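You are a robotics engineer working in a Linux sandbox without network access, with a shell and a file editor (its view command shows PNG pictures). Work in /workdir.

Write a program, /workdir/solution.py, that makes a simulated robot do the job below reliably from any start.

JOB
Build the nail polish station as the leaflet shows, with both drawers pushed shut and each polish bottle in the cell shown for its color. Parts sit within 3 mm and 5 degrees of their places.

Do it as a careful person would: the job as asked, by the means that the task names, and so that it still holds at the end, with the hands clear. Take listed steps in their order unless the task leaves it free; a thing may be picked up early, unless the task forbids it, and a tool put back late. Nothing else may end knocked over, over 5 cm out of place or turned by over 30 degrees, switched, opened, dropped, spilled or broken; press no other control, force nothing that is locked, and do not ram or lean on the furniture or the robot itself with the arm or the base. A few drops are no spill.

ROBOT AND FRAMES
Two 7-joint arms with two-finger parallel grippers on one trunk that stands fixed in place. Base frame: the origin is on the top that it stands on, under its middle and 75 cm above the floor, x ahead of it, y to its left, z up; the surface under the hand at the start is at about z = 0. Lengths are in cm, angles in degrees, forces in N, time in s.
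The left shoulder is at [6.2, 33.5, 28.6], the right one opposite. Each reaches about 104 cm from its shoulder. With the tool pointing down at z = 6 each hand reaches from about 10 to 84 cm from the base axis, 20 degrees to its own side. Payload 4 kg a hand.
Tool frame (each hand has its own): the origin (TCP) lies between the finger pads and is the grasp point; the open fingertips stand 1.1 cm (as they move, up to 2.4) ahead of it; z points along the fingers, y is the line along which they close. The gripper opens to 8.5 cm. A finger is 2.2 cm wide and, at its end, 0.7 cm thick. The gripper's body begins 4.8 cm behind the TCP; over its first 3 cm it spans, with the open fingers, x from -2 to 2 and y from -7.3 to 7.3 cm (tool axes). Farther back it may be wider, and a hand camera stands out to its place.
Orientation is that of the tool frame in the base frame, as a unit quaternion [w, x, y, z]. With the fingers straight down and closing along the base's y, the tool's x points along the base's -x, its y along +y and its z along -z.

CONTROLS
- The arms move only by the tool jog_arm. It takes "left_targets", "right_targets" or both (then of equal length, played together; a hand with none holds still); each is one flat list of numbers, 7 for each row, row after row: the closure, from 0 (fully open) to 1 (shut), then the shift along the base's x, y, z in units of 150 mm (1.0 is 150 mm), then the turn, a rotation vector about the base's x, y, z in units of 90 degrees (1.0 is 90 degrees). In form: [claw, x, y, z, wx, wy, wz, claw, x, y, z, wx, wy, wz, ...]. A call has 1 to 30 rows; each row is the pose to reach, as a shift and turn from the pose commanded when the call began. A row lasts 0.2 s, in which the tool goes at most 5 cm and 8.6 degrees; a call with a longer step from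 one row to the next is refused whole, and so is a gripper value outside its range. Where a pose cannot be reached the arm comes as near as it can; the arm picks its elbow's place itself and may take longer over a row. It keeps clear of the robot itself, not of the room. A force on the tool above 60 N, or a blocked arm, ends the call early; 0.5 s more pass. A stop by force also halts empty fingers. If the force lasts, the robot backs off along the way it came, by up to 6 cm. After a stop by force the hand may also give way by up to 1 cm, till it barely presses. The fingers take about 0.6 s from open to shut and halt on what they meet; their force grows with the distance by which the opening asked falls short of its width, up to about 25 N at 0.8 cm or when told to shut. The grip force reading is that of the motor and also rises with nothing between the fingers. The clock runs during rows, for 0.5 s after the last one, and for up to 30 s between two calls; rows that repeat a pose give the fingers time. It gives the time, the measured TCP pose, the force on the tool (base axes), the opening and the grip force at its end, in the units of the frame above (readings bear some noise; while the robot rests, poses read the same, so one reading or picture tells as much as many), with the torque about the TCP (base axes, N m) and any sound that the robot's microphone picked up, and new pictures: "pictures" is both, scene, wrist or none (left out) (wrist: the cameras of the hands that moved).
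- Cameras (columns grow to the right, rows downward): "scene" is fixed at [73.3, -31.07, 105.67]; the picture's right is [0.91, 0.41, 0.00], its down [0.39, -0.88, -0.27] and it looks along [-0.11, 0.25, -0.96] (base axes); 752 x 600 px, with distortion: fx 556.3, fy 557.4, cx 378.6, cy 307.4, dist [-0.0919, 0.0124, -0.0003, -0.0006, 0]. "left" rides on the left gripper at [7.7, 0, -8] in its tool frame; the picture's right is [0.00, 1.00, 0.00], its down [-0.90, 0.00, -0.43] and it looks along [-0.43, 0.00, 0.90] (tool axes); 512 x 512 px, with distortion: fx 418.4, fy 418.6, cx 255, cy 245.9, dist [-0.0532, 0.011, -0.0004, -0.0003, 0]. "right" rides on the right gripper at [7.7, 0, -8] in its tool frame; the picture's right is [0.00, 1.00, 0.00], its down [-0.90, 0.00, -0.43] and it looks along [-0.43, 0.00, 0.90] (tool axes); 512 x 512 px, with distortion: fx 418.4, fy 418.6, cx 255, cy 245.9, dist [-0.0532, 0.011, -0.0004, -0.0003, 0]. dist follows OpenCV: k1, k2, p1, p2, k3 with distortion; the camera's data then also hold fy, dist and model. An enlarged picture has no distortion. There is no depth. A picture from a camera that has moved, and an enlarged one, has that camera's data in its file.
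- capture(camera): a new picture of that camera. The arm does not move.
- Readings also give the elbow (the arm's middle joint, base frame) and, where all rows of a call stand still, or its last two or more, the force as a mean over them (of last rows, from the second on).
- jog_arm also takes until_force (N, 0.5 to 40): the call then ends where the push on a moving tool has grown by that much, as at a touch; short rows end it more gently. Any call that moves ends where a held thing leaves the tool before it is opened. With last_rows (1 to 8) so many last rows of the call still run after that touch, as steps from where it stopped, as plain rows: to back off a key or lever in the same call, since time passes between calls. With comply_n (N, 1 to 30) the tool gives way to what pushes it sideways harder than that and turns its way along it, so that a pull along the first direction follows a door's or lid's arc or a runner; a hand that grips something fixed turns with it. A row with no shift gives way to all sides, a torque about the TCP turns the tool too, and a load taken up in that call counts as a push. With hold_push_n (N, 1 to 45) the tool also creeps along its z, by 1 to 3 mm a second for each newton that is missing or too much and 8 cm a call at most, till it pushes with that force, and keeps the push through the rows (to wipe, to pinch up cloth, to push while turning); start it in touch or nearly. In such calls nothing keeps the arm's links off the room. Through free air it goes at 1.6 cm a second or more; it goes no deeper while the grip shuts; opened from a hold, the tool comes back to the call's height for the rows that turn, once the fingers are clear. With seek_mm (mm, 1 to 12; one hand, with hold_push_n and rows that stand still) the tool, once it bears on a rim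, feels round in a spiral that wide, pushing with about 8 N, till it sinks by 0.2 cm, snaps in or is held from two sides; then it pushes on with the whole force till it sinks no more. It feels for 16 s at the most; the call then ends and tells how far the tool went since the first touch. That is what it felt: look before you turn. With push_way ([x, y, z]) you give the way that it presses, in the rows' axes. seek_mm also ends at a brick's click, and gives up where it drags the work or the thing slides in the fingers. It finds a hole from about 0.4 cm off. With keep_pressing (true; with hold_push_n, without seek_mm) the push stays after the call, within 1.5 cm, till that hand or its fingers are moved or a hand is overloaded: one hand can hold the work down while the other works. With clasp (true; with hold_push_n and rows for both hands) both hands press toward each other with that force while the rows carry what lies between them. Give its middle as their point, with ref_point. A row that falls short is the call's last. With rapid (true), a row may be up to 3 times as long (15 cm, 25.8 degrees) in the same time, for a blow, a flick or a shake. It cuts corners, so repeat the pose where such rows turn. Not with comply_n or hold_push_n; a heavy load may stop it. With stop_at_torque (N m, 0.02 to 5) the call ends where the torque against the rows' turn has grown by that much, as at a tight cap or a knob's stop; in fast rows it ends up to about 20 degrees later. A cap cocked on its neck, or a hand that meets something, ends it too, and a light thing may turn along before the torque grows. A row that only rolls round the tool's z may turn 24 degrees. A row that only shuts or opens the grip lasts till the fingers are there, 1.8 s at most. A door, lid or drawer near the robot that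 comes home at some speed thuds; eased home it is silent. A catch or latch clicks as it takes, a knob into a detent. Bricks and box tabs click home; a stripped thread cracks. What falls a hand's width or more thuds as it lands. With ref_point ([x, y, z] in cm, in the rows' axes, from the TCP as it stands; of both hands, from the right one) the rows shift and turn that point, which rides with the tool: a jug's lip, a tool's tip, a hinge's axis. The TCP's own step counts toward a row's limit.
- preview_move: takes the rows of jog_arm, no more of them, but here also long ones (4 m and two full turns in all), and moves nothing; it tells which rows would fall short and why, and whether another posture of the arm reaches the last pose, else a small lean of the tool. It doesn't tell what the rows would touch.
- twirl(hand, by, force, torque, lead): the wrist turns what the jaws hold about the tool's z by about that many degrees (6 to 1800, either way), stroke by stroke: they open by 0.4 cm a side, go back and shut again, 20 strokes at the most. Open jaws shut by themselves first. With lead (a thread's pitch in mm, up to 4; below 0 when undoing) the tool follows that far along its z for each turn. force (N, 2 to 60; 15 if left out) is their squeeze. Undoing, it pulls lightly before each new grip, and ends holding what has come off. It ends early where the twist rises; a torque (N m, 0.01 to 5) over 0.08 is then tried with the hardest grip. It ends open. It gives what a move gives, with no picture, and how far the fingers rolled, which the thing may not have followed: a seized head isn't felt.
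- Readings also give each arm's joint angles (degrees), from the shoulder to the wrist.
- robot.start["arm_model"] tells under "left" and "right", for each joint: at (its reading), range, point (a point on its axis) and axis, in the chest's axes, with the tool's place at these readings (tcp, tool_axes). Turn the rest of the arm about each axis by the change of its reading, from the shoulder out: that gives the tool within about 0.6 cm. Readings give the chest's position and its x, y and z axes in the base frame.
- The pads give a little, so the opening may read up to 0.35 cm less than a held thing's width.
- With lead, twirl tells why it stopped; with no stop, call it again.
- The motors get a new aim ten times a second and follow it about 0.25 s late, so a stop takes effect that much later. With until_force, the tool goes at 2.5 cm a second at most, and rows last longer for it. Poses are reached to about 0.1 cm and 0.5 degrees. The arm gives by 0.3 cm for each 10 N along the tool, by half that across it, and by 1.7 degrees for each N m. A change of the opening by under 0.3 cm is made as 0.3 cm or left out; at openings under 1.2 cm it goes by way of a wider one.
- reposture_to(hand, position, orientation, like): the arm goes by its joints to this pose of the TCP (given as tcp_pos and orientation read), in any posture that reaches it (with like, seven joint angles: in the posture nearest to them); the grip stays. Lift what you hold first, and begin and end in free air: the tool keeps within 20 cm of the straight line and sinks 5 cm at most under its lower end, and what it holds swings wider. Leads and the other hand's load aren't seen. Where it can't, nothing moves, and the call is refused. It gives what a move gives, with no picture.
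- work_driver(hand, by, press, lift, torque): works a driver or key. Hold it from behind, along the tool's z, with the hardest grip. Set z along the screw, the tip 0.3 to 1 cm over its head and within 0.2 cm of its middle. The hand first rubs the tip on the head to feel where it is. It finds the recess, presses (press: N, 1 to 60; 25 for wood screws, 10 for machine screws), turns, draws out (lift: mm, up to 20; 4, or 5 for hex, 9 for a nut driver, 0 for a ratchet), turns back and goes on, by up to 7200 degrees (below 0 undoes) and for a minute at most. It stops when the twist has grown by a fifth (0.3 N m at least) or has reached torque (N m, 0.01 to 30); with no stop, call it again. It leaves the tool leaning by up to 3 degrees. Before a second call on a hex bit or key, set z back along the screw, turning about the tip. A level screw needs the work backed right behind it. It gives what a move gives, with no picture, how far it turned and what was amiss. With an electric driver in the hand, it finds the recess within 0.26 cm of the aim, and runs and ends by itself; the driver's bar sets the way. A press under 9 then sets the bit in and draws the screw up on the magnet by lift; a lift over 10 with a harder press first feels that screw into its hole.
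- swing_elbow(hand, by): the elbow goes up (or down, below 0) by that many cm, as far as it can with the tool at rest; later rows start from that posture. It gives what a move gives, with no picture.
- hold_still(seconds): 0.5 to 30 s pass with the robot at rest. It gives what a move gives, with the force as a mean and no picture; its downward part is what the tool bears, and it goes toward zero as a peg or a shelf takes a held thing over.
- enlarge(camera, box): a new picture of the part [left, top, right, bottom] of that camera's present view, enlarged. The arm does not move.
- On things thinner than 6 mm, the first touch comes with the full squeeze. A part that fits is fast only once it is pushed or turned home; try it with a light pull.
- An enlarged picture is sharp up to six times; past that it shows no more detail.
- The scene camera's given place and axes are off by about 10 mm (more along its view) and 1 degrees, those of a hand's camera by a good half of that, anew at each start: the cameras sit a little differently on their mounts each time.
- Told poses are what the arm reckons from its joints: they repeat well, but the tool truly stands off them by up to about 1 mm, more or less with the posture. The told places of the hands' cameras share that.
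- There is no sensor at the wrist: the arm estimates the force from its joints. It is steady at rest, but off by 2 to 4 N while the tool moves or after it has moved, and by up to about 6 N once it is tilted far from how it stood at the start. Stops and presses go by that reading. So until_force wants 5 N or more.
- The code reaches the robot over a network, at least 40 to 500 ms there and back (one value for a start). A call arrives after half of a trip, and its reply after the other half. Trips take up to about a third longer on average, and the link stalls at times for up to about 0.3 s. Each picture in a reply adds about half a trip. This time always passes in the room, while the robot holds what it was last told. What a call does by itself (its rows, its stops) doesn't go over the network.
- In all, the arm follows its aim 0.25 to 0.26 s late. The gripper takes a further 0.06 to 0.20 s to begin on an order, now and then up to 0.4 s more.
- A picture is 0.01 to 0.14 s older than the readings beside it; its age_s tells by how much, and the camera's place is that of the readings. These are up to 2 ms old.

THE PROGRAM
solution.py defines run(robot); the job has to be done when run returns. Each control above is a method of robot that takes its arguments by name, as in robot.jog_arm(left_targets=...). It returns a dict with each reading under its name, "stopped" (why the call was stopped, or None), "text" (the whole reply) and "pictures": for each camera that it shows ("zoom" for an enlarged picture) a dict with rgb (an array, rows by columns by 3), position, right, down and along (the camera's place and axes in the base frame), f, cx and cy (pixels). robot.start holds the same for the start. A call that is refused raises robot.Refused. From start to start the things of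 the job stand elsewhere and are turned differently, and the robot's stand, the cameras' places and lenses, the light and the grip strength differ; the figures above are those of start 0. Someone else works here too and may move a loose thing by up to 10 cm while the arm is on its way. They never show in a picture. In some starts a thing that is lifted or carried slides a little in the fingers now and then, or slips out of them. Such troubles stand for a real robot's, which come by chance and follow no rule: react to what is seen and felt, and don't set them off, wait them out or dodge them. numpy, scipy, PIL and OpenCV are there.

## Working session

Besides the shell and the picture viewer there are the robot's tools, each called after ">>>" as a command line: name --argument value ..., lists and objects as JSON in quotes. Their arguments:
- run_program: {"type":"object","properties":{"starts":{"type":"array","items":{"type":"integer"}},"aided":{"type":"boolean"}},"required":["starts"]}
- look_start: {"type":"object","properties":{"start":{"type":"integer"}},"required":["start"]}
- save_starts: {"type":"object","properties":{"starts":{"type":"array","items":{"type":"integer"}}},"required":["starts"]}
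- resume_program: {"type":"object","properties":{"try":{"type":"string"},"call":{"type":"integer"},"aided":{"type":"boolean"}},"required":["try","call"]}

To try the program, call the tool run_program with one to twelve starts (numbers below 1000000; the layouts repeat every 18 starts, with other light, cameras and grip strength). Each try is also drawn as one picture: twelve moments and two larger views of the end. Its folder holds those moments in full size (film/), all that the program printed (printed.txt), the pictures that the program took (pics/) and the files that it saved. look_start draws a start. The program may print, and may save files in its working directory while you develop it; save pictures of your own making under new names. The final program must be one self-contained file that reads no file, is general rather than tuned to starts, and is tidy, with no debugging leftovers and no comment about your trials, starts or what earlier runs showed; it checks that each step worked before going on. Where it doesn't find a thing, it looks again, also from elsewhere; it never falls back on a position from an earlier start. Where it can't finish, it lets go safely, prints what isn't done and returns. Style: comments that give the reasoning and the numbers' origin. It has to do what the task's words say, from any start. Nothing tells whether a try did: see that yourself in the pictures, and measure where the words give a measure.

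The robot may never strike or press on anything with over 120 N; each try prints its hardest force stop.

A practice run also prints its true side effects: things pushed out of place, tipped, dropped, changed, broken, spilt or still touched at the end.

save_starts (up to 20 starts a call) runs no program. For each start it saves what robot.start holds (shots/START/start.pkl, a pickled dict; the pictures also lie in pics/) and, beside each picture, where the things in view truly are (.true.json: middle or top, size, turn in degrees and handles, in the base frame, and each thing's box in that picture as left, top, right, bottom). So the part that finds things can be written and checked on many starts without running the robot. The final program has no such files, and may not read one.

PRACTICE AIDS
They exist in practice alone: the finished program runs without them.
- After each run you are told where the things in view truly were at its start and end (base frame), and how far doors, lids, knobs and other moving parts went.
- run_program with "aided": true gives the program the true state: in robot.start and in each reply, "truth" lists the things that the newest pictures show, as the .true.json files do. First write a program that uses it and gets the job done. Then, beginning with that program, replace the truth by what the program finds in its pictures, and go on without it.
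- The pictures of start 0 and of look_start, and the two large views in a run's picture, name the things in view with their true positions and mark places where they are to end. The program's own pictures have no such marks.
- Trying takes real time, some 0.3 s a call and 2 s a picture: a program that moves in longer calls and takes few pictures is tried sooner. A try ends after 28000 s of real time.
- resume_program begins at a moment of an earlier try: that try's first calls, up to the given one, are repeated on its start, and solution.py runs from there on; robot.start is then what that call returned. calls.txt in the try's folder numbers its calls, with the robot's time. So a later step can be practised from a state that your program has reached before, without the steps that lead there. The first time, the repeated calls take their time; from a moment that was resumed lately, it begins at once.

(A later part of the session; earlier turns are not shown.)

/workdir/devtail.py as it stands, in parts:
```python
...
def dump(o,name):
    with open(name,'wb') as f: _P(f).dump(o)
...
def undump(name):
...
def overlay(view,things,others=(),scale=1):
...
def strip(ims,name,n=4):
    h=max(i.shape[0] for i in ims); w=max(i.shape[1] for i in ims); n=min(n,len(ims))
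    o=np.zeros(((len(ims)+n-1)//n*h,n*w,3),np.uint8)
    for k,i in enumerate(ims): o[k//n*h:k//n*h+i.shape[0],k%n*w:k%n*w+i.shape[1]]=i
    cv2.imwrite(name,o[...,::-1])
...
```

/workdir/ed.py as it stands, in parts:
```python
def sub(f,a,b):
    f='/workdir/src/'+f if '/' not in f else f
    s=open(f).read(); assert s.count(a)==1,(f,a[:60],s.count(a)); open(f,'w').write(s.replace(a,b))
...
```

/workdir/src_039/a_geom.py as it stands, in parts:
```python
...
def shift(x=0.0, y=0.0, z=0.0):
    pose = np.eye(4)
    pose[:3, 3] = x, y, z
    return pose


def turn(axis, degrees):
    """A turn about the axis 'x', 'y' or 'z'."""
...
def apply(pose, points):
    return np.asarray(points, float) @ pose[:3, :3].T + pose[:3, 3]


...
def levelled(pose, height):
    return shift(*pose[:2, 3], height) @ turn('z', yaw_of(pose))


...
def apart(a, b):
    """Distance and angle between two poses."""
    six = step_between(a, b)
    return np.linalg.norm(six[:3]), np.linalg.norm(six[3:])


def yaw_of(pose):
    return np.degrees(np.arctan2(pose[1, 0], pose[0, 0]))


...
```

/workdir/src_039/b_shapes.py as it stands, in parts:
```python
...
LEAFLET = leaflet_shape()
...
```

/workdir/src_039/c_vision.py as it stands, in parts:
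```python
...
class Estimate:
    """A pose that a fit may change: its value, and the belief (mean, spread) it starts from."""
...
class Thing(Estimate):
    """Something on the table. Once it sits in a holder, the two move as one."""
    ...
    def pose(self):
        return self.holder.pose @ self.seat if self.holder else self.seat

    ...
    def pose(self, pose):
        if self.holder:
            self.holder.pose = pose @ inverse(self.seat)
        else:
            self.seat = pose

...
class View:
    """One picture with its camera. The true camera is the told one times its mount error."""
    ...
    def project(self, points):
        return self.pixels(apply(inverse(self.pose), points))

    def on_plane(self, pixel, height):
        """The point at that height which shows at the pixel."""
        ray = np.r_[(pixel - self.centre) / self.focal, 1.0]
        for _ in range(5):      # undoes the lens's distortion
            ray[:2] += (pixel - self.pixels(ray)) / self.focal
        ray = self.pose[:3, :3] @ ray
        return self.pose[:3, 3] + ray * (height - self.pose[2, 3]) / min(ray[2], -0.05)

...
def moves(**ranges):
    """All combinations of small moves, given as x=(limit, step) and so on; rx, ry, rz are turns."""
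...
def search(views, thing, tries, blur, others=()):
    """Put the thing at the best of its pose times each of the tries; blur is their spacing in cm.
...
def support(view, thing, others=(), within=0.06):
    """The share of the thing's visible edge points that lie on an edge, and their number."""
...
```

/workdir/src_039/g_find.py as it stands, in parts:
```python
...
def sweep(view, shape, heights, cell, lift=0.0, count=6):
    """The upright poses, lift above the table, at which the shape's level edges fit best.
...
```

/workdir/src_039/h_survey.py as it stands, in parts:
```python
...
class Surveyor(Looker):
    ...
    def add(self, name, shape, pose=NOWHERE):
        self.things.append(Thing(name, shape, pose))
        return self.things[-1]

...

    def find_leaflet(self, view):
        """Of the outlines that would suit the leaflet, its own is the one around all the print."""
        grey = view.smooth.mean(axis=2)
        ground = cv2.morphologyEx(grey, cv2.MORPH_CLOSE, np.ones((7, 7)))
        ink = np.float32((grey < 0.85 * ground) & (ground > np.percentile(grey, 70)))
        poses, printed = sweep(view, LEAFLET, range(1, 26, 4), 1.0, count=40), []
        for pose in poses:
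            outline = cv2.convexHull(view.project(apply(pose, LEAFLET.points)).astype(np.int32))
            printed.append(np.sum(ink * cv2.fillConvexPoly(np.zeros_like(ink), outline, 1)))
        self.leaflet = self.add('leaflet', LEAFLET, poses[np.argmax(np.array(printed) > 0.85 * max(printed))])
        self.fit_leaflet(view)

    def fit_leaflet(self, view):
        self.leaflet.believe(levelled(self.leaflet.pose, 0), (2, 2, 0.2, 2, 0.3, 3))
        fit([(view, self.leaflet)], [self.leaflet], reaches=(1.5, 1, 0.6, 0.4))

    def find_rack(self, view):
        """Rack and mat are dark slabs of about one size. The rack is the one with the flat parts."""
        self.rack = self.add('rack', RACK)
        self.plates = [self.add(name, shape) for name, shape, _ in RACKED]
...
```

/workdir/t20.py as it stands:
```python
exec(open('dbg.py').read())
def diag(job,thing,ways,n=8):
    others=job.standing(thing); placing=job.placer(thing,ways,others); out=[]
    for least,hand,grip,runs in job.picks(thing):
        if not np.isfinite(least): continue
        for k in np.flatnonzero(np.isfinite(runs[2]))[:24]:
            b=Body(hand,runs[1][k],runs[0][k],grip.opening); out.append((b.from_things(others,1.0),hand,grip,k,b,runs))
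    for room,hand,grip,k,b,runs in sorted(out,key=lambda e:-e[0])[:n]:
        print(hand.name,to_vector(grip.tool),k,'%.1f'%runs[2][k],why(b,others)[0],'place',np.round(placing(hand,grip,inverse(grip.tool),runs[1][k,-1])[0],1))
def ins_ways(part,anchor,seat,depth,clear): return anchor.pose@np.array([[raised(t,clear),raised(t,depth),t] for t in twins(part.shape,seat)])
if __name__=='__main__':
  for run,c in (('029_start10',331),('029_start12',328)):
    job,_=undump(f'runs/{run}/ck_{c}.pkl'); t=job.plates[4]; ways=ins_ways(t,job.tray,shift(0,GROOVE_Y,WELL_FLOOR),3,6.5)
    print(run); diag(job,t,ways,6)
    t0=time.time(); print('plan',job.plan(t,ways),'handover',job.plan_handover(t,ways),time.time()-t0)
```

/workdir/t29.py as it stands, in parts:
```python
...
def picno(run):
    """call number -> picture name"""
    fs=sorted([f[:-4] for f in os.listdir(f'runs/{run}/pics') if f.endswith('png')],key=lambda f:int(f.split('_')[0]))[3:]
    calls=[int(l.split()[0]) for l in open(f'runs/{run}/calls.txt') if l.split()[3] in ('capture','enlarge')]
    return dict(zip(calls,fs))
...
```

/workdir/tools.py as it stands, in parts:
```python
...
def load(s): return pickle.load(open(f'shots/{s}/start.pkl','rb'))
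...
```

>>> save_starts --starts '[2000,2001,2002,2003,2004,2005,2006,2007,2008,2009,2010,2011,2012,2013,2014,2015,2016,2017,2018,2019]'

```text
shots/2000: start.pkl, pics/000_scene.true.json, pics/000_right.true.json, pics/000_left.true.json
shots/2001: start.pkl, pics/000_scene.true.json, pics/000_right.true.json, pics/000_left.true.json
shots/2002: start.pkl, pics/000_scene.true.json, pics/000_right.true.json, pics/000_left.true.json
shots/2003: start.pkl, pics/000_scene.true.json, pics/000_right.true.json, pics/000_left.true.json
shots/2004: start.pkl, pics/000_scene.true.json, pics/000_right.true.json, pics/000_left.true.json
shots/2005: start.pkl, pics/000_scene.true.json, pics/000_right.true.json, pics/000_left.true.json
shots/2006: start.pkl, pics/000_scene.true.json, pics/000_right.true.json, pics/000_left.true.json
shots/2007: start.pkl, pics/000_scene.true.json, pics/000_right.true.json, pics/000_left.true.json
shots/2008: start.pkl, pics/000_scene.true.json, pics/000_right.true.json, pics/000_left.true.json
shots/2009: start.pkl, pics/000_scene.true.json, pics/000_right.true.json, pics/000_left.true.json
shots/2010: start.pkl, pics/000_scene.true.json, pics/000_right.true.json, pics/000_left.true.json
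shots/2011: start.pkl, pics/000_scene.true.json, pics/000_right.true.json, pics/000_left.true.json
shots/2012: start.pkl, pics/000_scene.true.json, pics/000_right.true.json, pics/000_left.true.json
shots/2013: start.pkl, pics/000_scene.true.json, pics/000_right.true.json, pics/000_left.true.json
shots/2014: start.pkl, pics/000_scene.true.json, pics/000_right.true.json, pics/000_left.true.json
shots/2015: start.pkl, pics/000_scene.true.json, pics/000_right.true.json, pics/000_left.true.json
shots/2016: start.pkl, pics/000_scene.true.json, pics/000_right.true.json, pics/000_left.true.json
shots/2017: start.pkl, pics/000_scene.true.json, pics/000_right.true.json, pics/000_left.true.json
shots/2018: start.pkl, pics/000_scene.true.json, pics/000_right.true.json, pics/000_left.true.json
shots/2019: start.pkl, pics/000_scene.true.json, pics/000_right.true.json, pics/000_left.true.json
```

>>> save_starts --starts '[2020,2021,2022,2023,2024,2025,2026,2027,2028,2029,2030,2031,2032,2033,2034,2035,2036,2037,2038,2039]'

```text
shots/2020: start.pkl, pics/000_scene.true.json, pics/000_right.true.json, pics/000_left.true.json
shots/2021: start.pkl, pics/000_scene.true.json, pics/000_right.true.json, pics/000_left.true.json
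shots/2022: start.pkl, pics/000_scene.true.json, pics/000_right.true.json, pics/000_left.true.json
shots/2023: start.pkl, pics/000_scene.true.json, pics/000_right.true.json, pics/000_left.true.json
shots/2024: start.pkl, pics/000_scene.true.json, pics/000_right.true.json, pics/000_left.true.json
shots/2025: start.pkl, pics/000_scene.true.json, pics/000_right.true.json, pics/000_left.true.json
shots/2026: start.pkl, pics/000_scene.true.json, pics/000_right.true.json, pics/000_left.true.json
shots/2027: start.pkl, pics/000_scene.true.json, pics/000_right.true.json, pics/000_left.true.json
shots/2028: start.pkl, pics/000_scene.true.json, pics/000_right.true.json, pics/000_left.true.json
shots/2029: start.pkl, pics/000_scene.true.json, pics/000_right.true.json, pics/000_left.true.json
shots/2030: start.pkl, pics/000_scene.true.json, pics/000_right.true.json, pics/000_left.true.json
shots/2031: start.pkl, pics/000_scene.true.json, pics/000_right.true.json, pics/000_left.true.json
shots/2032: start.pkl, pics/000_scene.true.json, pics/000_right.true.json, pics/000_left.true.json
shots/2033: start.pkl, pics/000_scene.true.json, pics/000_right.true.json, pics/000_left.true.json
shots/2034: start.pkl, pics/000_scene.true.json, pics/000_right.true.json, pics/000_left.true.json
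shots/2035: start.pkl, pics/000_scene.true.json, pics/000_right.true.json, pics/000_left.true.json
shots/2036: start.pkl, pics/000_scene.true.json, pics/000_right.true.json, pics/000_left.true.json
shots/2037: start.pkl, pics/000_scene.true.json, pics/000_right.true.json, pics/000_left.true.json
shots/2038: start.pkl, pics/000_scene.true.json, pics/000_right.true.json, pics/000_left.true.json
shots/2039: start.pkl, pics/000_scene.true.json, pics/000_right.true.json, pics/000_left.true.json
```

>>> save_starts --starts '[2040,2041,2042,2043,2044,2045,2046,2047,2048,2049,2050,2051,2052,2053,2054,2055,2056,2057,2058,2059]'

```text
shots/2040: start.pkl, pics/000_scene.true.json, pics/000_right.true.json, pics/000_left.true.json
shots/2041: start.pkl, pics/000_scene.true.json, pics/000_right.true.json, pics/000_left.true.json
shots/2042: start.pkl, pics/000_scene.true.json, pics/000_right.true.json, pics/000_left.true.json
shots/2043: start.pkl, pics/000_scene.true.json, pics/000_right.true.json, pics/000_left.true.json
shots/2044: start.pkl, pics/000_scene.true.json, pics/000_right.true.json, pics/000_left.true.json
shots/2045: start.pkl, pics/000_scene.true.json, pics/000_right.true.json, pics/000_left.true.json
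shots/2046: start.pkl, pics/000_scene.true.json, pics/000_right.true.json, pics/000_left.true.json
shots/2047: start.pkl, pics/000_scene.true.json, pics/000_right.true.json, pics/000_left.true.json
shots/2048: start.pkl, pics/000_scene.true.json, pics/000_right.true.json, pics/000_left.true.json
shots/2049: start.pkl, pics/000_scene.true.json, pics/000_right.true.json, pics/000_left.true.json
shots/2050: start.pkl, pics/000_scene.true.json, pics/000_right.true.json, pics/000_left.true.json
shots/2051: start.pkl, pics/000_scene.true.json, pics/000_right.true.json, pics/000_left.true.json
shots/2052: start.pkl, pics/000_scene.true.json, pics/000_right.true.json, pics/000_left.true.json
shots/2053: start.pkl, pics/000_scene.true.json, pics/000_right.true.json, pics/000_left.true.json
shots/2054: start.pkl, pics/000_scene.true.json, pics/000_right.true.json, pics/000_left.true.json
shots/2055: start.pkl, pics/000_scene.true.json, pics/000_right.true.json, pics/000_left.true.json
shots/2056: start.pkl, pics/000_scene.true.json, pics/000_right.true.json, pics/000_left.true.json
shots/2057: start.pkl, pics/000_scene.true.json, pics/000_right.true.json, pics/000_left.true.json
shots/2058: start.pkl, pics/000_scene.true.json, pics/000_right.true.json, pics/000_left.true.json
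shots/2059: start.pkl, pics/000_scene.true.json, pics/000_right.true.json, pics/000_left.true.json
```

>>> save_starts --starts '[2060,2061,2062,2063,2064,2065,2066,2067,2068,2069,2070,2071,2072,2073,2074,2075,2076,2077,2078,2079]'

```text
shots/2060: start.pkl, pics/000_scene.true.json, pics/000_right.true.json, pics/000_left.true.json
shots/2061: start.pkl, pics/000_scene.true.json, pics/000_right.true.json, pics/000_left.true.json
shots/2062: start.pkl, pics/000_scene.true.json, pics/000_right.true.json, pics/000_left.true.json
shots/2063: start.pkl, pics/000_scene.true.json, pics/000_right.true.json, pics/000_left.true.json
shots/2064: start.pkl, pics/000_scene.true.json, pics/000_right.true.json, pics/000_left.true.json
shots/2065: start.pkl, pics/000_scene.true.json, pics/000_right.true.json, pics/000_left.true.json
shots/2066: start.pkl, pics/000_scene.true.json, pics/000_right.true.json, pics/000_left.true.json
shots/2067: start.pkl, pics/000_scene.true.json, pics/000_right.true.json, pics/000_left.true.json
shots/2068: start.pkl, pics/000_scene.true.json, pics/000_right.true.json, pics/000_left.true.json
shots/2069: start.pkl, pics/000_scene.true.json, pics/000_right.true.json, pics/000_left.true.json
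shots/2070: start.pkl, pics/000_scene.true.json, pics/000_right.true.json, pics/000_left.true.json
shots/2071: start.pkl, pics/000_scene.true.json, pics/000_right.true.json, pics/000_left.true.json
shots/2072: start.pkl, pics/000_scene.true.json, pics/000_right.true.json, pics/000_left.true.json
shots/2073: start.pkl, pics/000_scene.true.json, pics/000_right.true.json, pics/000_left.true.json
shots/2074: start.pkl, pics/000_scene.true.json, pics/000_right.true.json, pics/000_left.true.json
shots/2075: start.pkl, pics/000_scene.true.json, pics/000_right.true.json, pics/000_left.true.json
shots/2076: start.pkl, pics/000_scene.true.json, pics/000_right.true.json, pics/000_left.true.json
shots/2077: start.pkl, pics/000_scene.true.json, pics/000_right.true.json, pics/000_left.true.json
shots/2078: start.pkl, pics/000_scene.true.json, pics/000_right.true.json, pics/000_left.true.json
shots/2079: start.pkl, pics/000_scene.true.json, pics/000_right.true.json, pics/000_left.true.json
```

```bash
cd /workdir && cat > t36.py <<'E'
import json,os,numpy as np
for s in sorted(map(int,os.listdir('shots'))):
    d=json.load(open(f'shots/{s}/pics/000_scene.json'))
    if d['along'][2]>-0.88: print(s,s%18,np.round(d['position']),np.round(d['along'],2),round(d['f']))
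E
python3 t36.py
```

```text
2000 2 [125.  -1.  87.] [-0.64  0.05 -0.77] 631
2014 16 [116. -12.  94.] [-0.51  0.14 -0.85] 580
2071 1 [131. -20.  68.] [-0.78  0.19 -0.59] 641
2074 4 [143. -61.  96.] [-0.64  0.42 -0.64] 743
2076 6 [112.  -6.  94.] [-0.53  0.12 -0.84] 536
```

```bash
cd /workdir && cat > t37.py <<'E'
exec(open('t29.py').read().split("if __name__=='__main__':\n  for run")[0])
import pickle
L={}
for run in sorted(os.listdir('runs')):
    if run[:3] not in ('032','034','035','036','039'): continue
    cks=sorted([f for f in os.listdir(f'runs/{run}') if f.startswith('ck_')],key=lambda f:int(f[3:-4]))
    if not cks: continue
    s=int(run.split('start')[1])
    try: job,_=undump(f'runs/{run}/{cks[0]}')
    except Exception as e: print(run,e); continue
    L.setdefault(s%18,[]).append((s,job.leaflet.pose,job.rack.pose,job.mat.pose))
for k in sorted(L): print(k,[(s,*np.round(p[:2,3]).astype(int).tolist(),round(yaw_of(p))) for s,p,*_ in L[k]])
pickle.dump(L,open('leaflets.pkl','wb'))
run='039_start86'; P=picno(run); v=pic(run,P[min(P)])
t0=time.time(); poses=sweep(v, LEAFLET, range(1, 26, 4), 1.0, count=400); print(time.time()-t0,len(poses))
print([(i,np.round(apart(p,L[14][0][1]))) for i,p in enumerate(poses) if apart(p,L[14][0][1])[0]<8])
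t=Thing('l',LEAFLET,L[14][0][1]); strip([overlay(v,[t],scale=2)],'v/a.jpg')
E
python3 t37.py
```

```text
Traceback (most recent call last):
  File "/workdir/t37.py", line 11, in <module>
    L.setdefault(s%18,[]).append((s,job.leaflet.pose,job.rack.pose,job.mat.pose))
                                                                   ^^^^^^^
AttributeError: 'Builder' object has no attribute 'mat'
```

```bash
cd /workdir && sed -i "s/,job.rack.pose,job.mat.pose))/,))/" t37.py && python3 t37.py
```

```text
0 [(18, 28, -3, 91), (54, 28, -5, 91), (72, 28, -5, 91)]
1 [(19, 36, -18, 139), (55, 36, -17, 139), (73, 36, -18, 139)]
2 [(20, 39, -22, 130), (56, 39, -22, 128), (74, 39, -22, 129)]
3 [(21, 37, -21, 134), (21, 37, -21, 134), (39, 36, -21, 134), (39, 36, -20, 133), (57, 36, -21, 133), (75, 37, -21, 133)]
4 [(22, 40, -24, 129), (22, 40, -23, 129), (58, 40, -24, 129), (76, 40, -23, 129)]
5 [(23, 24, -3, 92), (23, 27, -3, 91), (59, 27, -3, 91)]
6 [(24, 32, -14, 133), (60, 32, -14, 133), (78, 32, -14, 133)]
7 [(25, 33, -15, 133), (61, 33, -15, 133), (79, 33, -16, 133)]
8 [(26, 26, 5, 92), (62, 26, 5, 91)]
9 [(27, 34, -19, 128), (63, 34, -19, 128), (81, 35, -19, 128)]
10 [(28, 41, -23, 129), (64, 41, -23, 129), (82, 41, -23, 129)]
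11 [(29, 32, -14, 131), (29, 33, -14, 131), (47, 33, -14, 132), (65, 33, -14, 132), (83, 33, -14, 131)]
12 [(30, 43, -29, 121), (66, 44, -29, 122)]
13 [(31, 29, -5, 90), (67, 29, -5, 90), (85, 29, -5, 90)]
14 [(32, 27, -4, 87), (68, 27, -4, 88), (86, 70, -18, 91)]
15 [(33, 38, -22, 136), (33, 38, -22, 136), (33, 38, -22, 136), (51, 38, -22, 136), (87, 38, -22, 136)]
16 [(34, 42, -23, 137), (70, 42, -23, 137), (88, 42, -22, 136)]
17 [(35, 27, 4, 89), (35, 27, 4, 89), (71, 27, 4, 89)]
3.6194777488708496 191
[(150, array([3, 6]))]
```

View /workdir/v/a.jpg

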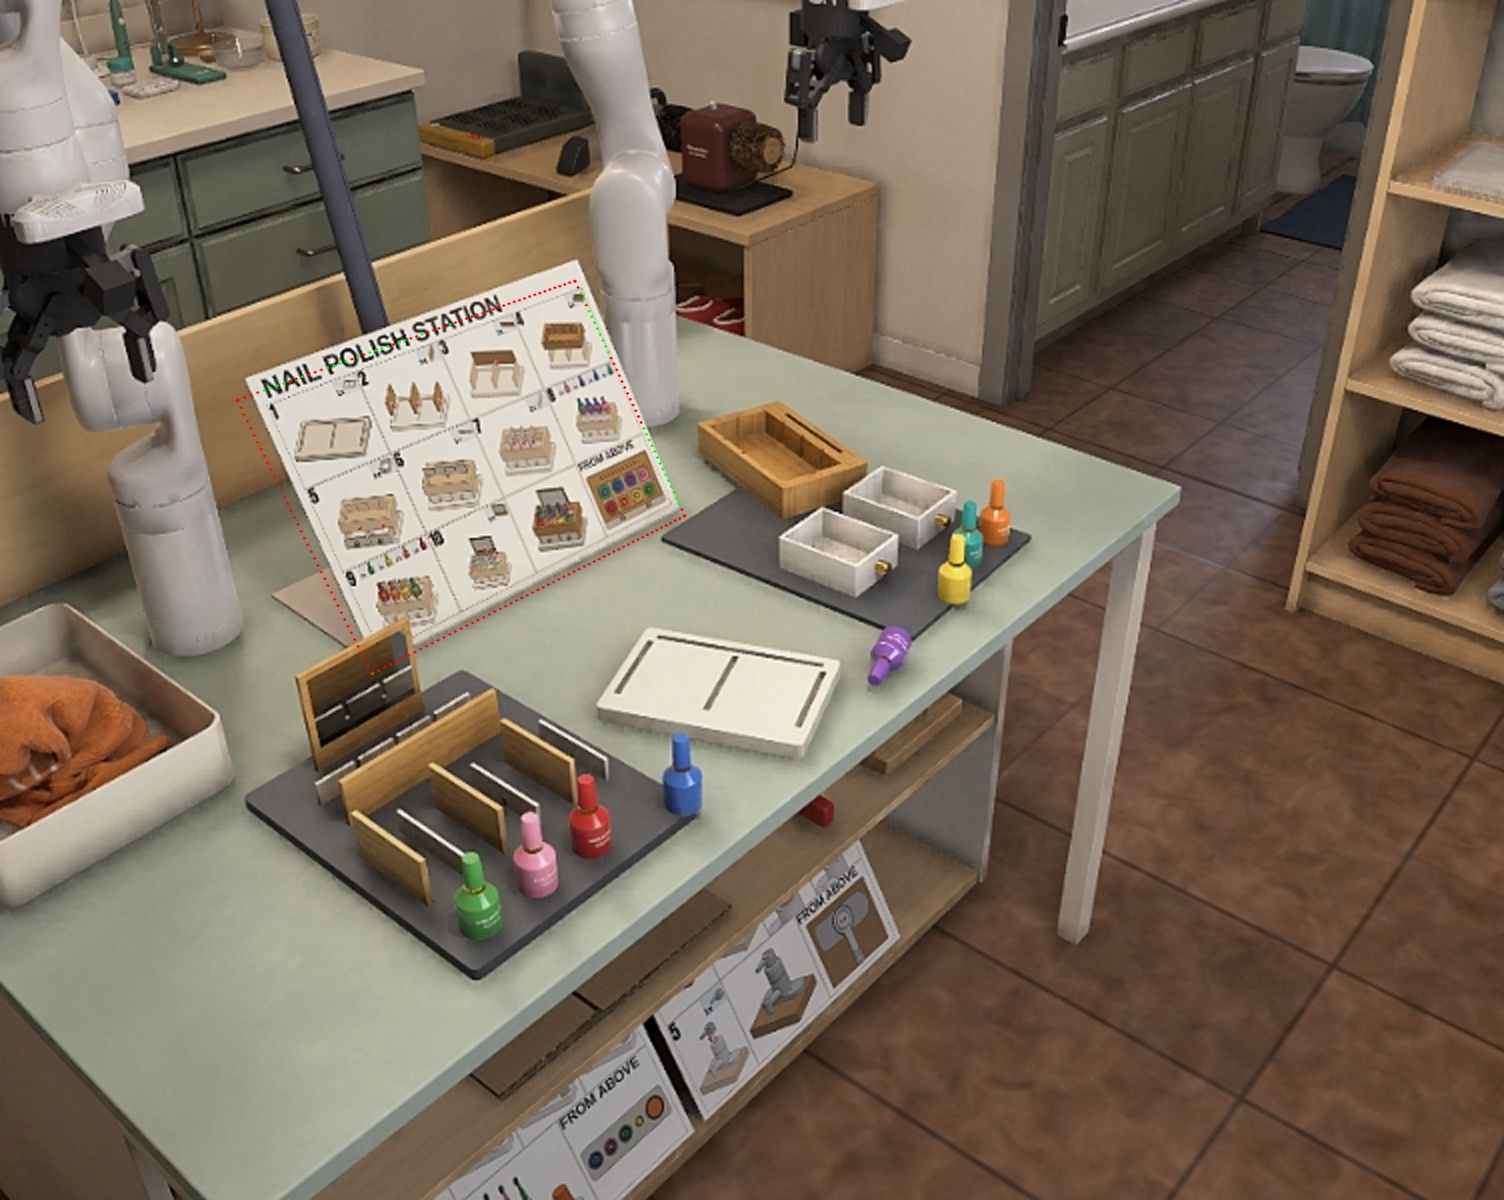

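```bash
cd /workdir && cat > t38.py <<'E'
exec(open('t29.py').read().split("if __name__=='__main__':\n  for run")[0])
import pickle
L=pickle.load(open('leaflets.pkl','rb'))
def shot(s):
    d=json.load(open(f'shots/{s}/pics/000_scene.json')); d['rgb']=np.array(Image.open(f'shots/{s}/pics/000_scene.png'))[...,:3]
    return View(d,Estimate(np.eye(4),(1,1,2,1,1,1)),1.0)
def scenes(shots=True):
    seen=set()
    for run in sorted(os.listdir('runs')):
        if run[:3] not in ('032','034','035','036','039'): continue
        s=int(run.split('start')[1])
        if s in seen: continue
        seen.add(s); P=picno(run); yield s,pic(run,P[min(P)])
    if shots:
        for s in sorted(map(int,os.listdir('shots'))): yield s,shot(s)
class J(Surveyor):
    def __init__(s): s.things=[]
if __name__=='__main__':
    bad=[];t0=time.time();n=0;errs=[]
    for s,v in scenes():
        if len(sys.argv)>2 and (s%2!=int(sys.argv[2])): continue
        j=J(); j.find_leaflet(v); ref=L[s%18][1 if s%18==5 else 0][1]; d,a=apart(levelled(j.leaflet.pose,0),levelled(ref,0)); n+=1; errs.append((d,a))
        if d>6 or a>8: print(s,round(d),round(a),flush=True); bad.append(overlay(v,[j.leaflet]))
    print(n,time.time()-t0,np.percentile(errs,[50,90,100],axis=0))
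    if bad: strip(bad[:6],sys.argv[1],3)
E
python3 - <<'E'
exec(open('/workdir/ed.py').read())
import re
s=open('/workdir/src/h_survey.py').read()
a=s.index('    def find_leaflet(self, view):'); b=s.index('    def fit_leaflet(self, view):')
new='''    def find_leaflet(self, view):
        """The leaflet is the largest patch of print. Its edges are too faint to find it by, but tell its turn."""
        grey = view.smooth.mean(axis=2)
        paper = cv2.morphologyEx(grey, cv2.MORPH_CLOSE, np.ones((7, 7)))
        ink = np.float32((grey < 0.85 * paper) & (paper > np.percentile(grey, 70)))
        per_cm = view.focal[0] / np.linalg.norm(view.pose[:3, 3] - (40, 0, 12))
        dense = cv2.GaussianBlur(ink, (0, 0), 9 * per_cm)
        centre, tried = view.on_plane(np.array(cv2.minMaxLoc(dense)[3]), 14.0), []
        self.leaflet = self.add('leaflet', LEAFLET)
        for yaw in range(0, 360, 12):
            self.leaflet.pose = shift(*centre[:2]) @ turn('z', yaw) @ shift(0, -9, 0)
            search([view], self.leaflet, moves(x=(12, 0.8), y=(9, 0.6), rz=(6, 3)), 0.8)
            self.fit_leaflet(view)
            outline = cv2.convexHull(view.project(apply(self.leaflet.pose, LEAFLET.points)).astype(np.int32))
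            printed = np.sum(ink * cv2.fillConvexPoly(np.zeros_like(ink), outline, 1))
            tried.append((printed * support(view, self.leaflet, within=0.3)[0], self.leaflet.pose))
        self.leaflet.pose = max(tried, key=lambda entry: entry[0])[1]

'''
open('/workdir/src/h_survey.py','w').write(s[:a]+new+s[b:])
E
export OMP_NUM_THREADS=1 OPENBLAS_NUM_THREADS=1; (timeout 570 python3 t38.py v/a.jpg 0 > o0.txt &  timeout 570 python3 t38.py v/b.jpg 1 > o1.txt; wait); cat o0.txt o1.txt
```

```text
28 16 26
56 21 0
68 20 95
8 43 2
2002 10 4
2004 21 99
2006 31 87
2008 12 10
2014 130 90
2016 13 1
2024 37 85
2038 16 2
2042 14 1
2044 10 3
2046 6 1
2064 15 43
74 202.68248391151428 [[2.33 0.81]
 [15.82 7.91]
 [129.52 98.61]]
21 16 2
35 11 14
47 16 43
65 9 4
71 7 2
75 19 2
1 9 23
9 16 2
11 19 1
17 12 2
2001 17 42
2003 16 0
2005 9 4
2009 16 45
2013 7 2
2037 15 5
2049 48 1
2051 14 28
2055 10 1
2061 11 26
2065 17 23
2073 18 9
2075 13 11
76 207.20784282684326 [[2.31 0.8]
 [16.18 12.56]
 [47.89 44.84]]
```

View /workdir/v/a.jpg

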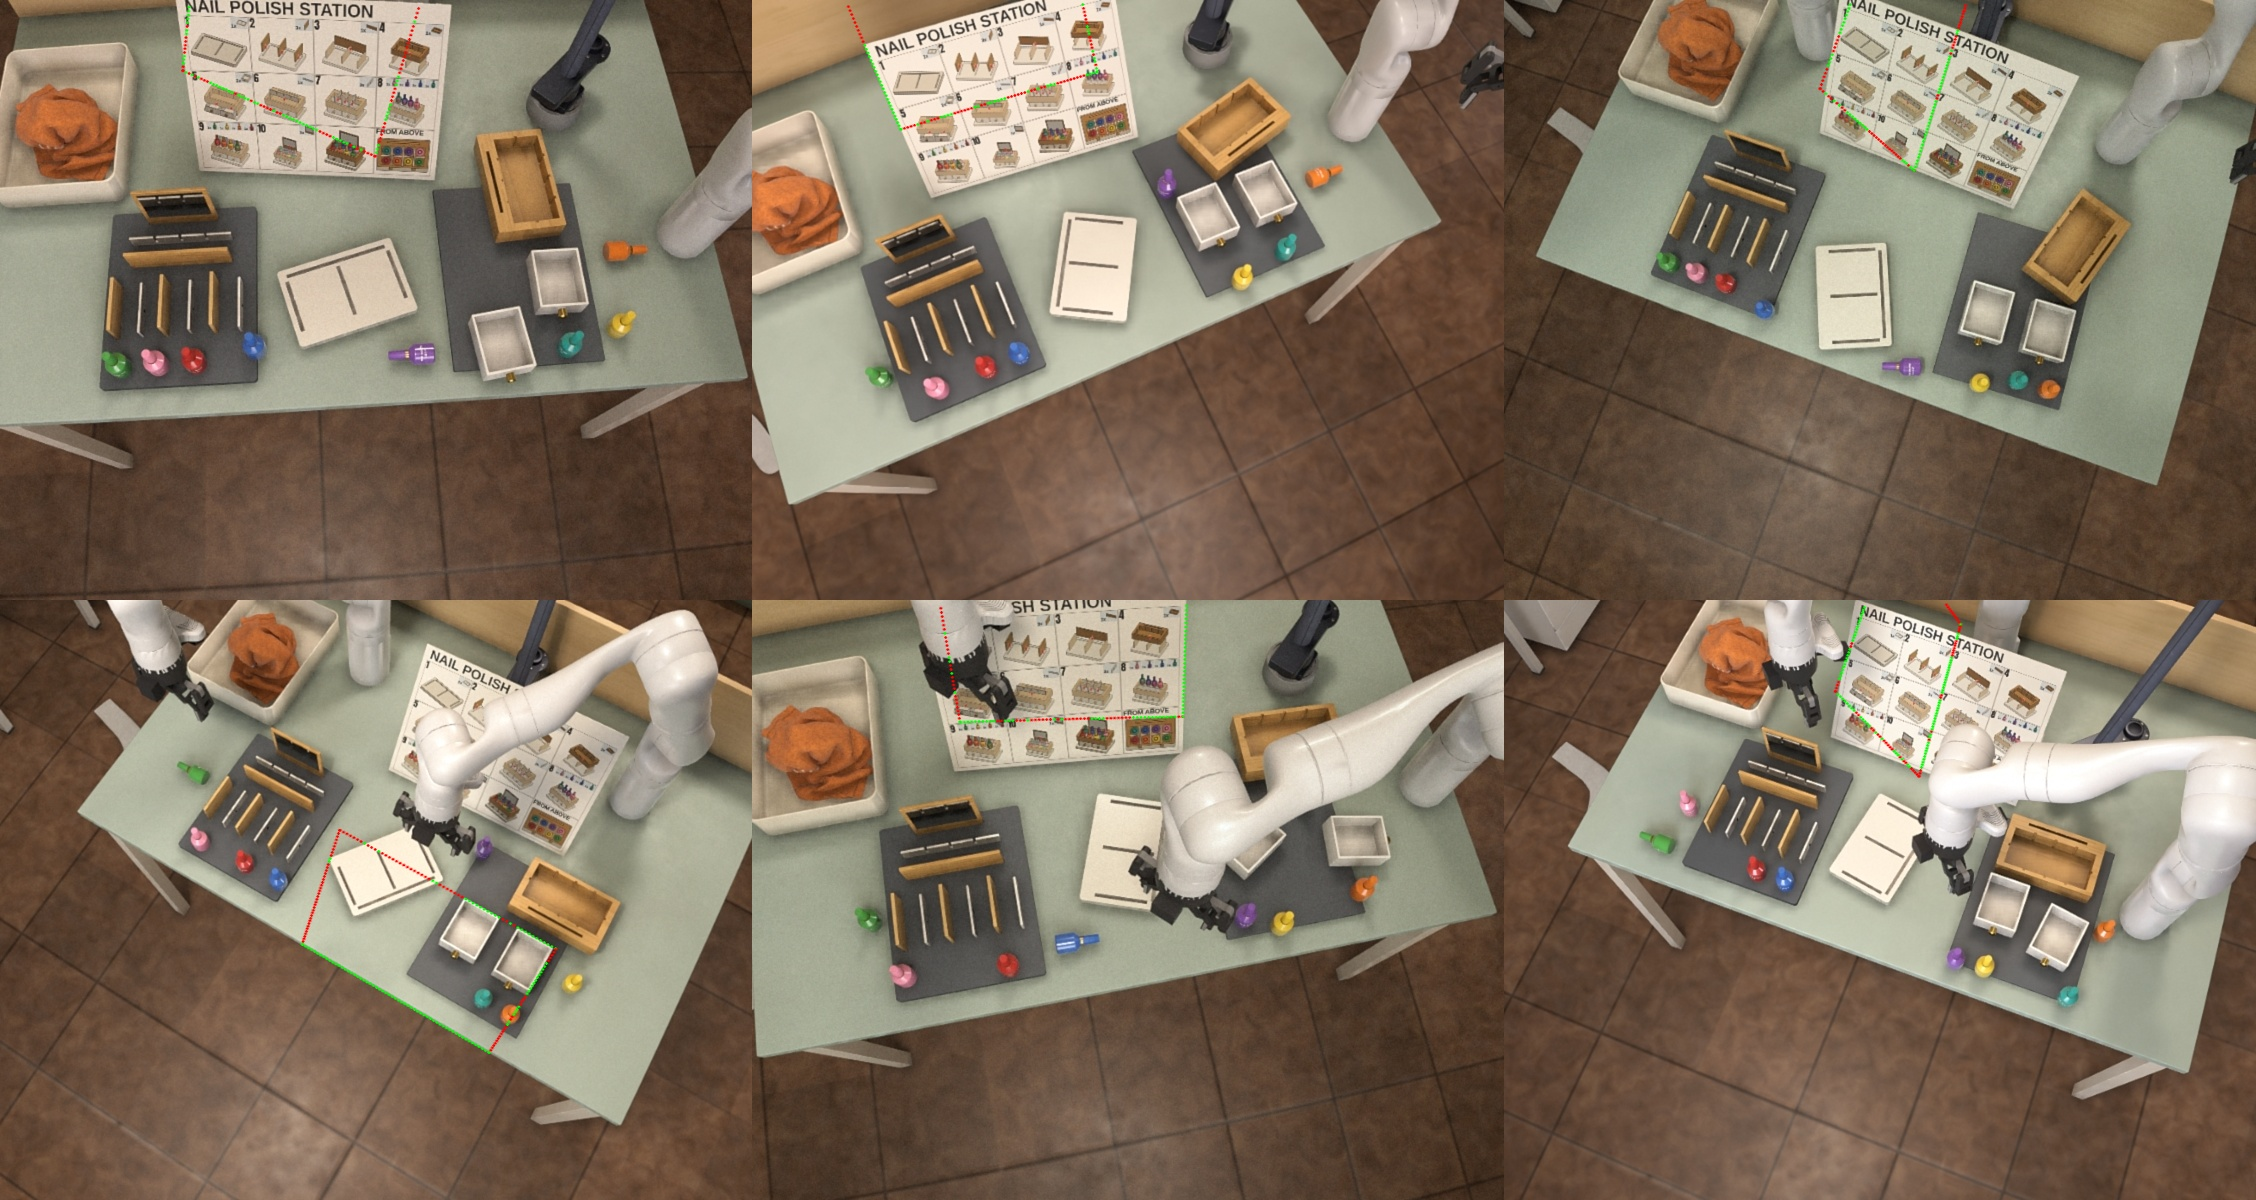

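```bash
cd /workdir && python3 - <<'E'
exec(open('/workdir/ed.py').read())
sub('src/h_survey.py','''        dense = cv2.GaussianBlur(ink, (0, 0), 9 * per_cm)
''','''        dense = np.minimum(cv2.GaussianBlur(ink, (0, 0), 2 * per_cm), 0.05)     # the bold title is to count no more
        dense = cv2.GaussianBlur(dense, (0, 0), 9 * per_cm, borderType=cv2.BORDER_CONSTANT)
''')
E
export OMP_NUM_THREADS=1 OPENBLAS_NUM_THREADS=1; (timeout 570 python3 t38.py v/a.jpg 0 > o0.txt &  timeout 570 python3 t38.py v/b.jpg 1 > o1.txt; wait); cat o0.txt o1.txt
```

```text
2022 12 0
2046 6 1
74 193.58525276184082 [[2.02 0.65]
 [3.34 1.31]
 [11.84 5.47]]
2009 7 0
2049 48 1
2055 10 1
76 201.61064791679382 [[1.7 0.46]
 [3.03 1.08]
 [47.81 1.78]]
```

```bash
cd /workdir && python3 cat.py v/a.jpg v/b.jpg 2>/dev/null; cat cat.py
```

```text
import sys
from PIL import Image
f=sys.argv[1:]; ims=[Image.open(n) for n in f]
W=1536 if len(ims)>2 else 1024
sc=0.75 if len(ims)>2 else 1
ims=[i.resize((int(i.width*sc),int(i.height*sc))) for i in ims]
x=y=h=0; pos=[]
for i in ims:
    if x+i.width>W and x: x=0;y+=h;h=0
    pos.append((x,y)); x+=i.width; h=max(h,i.height)
o=Image.new('RGB',(max(p[0]+i.width for p,i in zip(pos,ims)),y+h))
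for p,i in zip(pos,ims): o.paste(i,p)
o.save('/workdir/v/a.jpg',quality=88)
```

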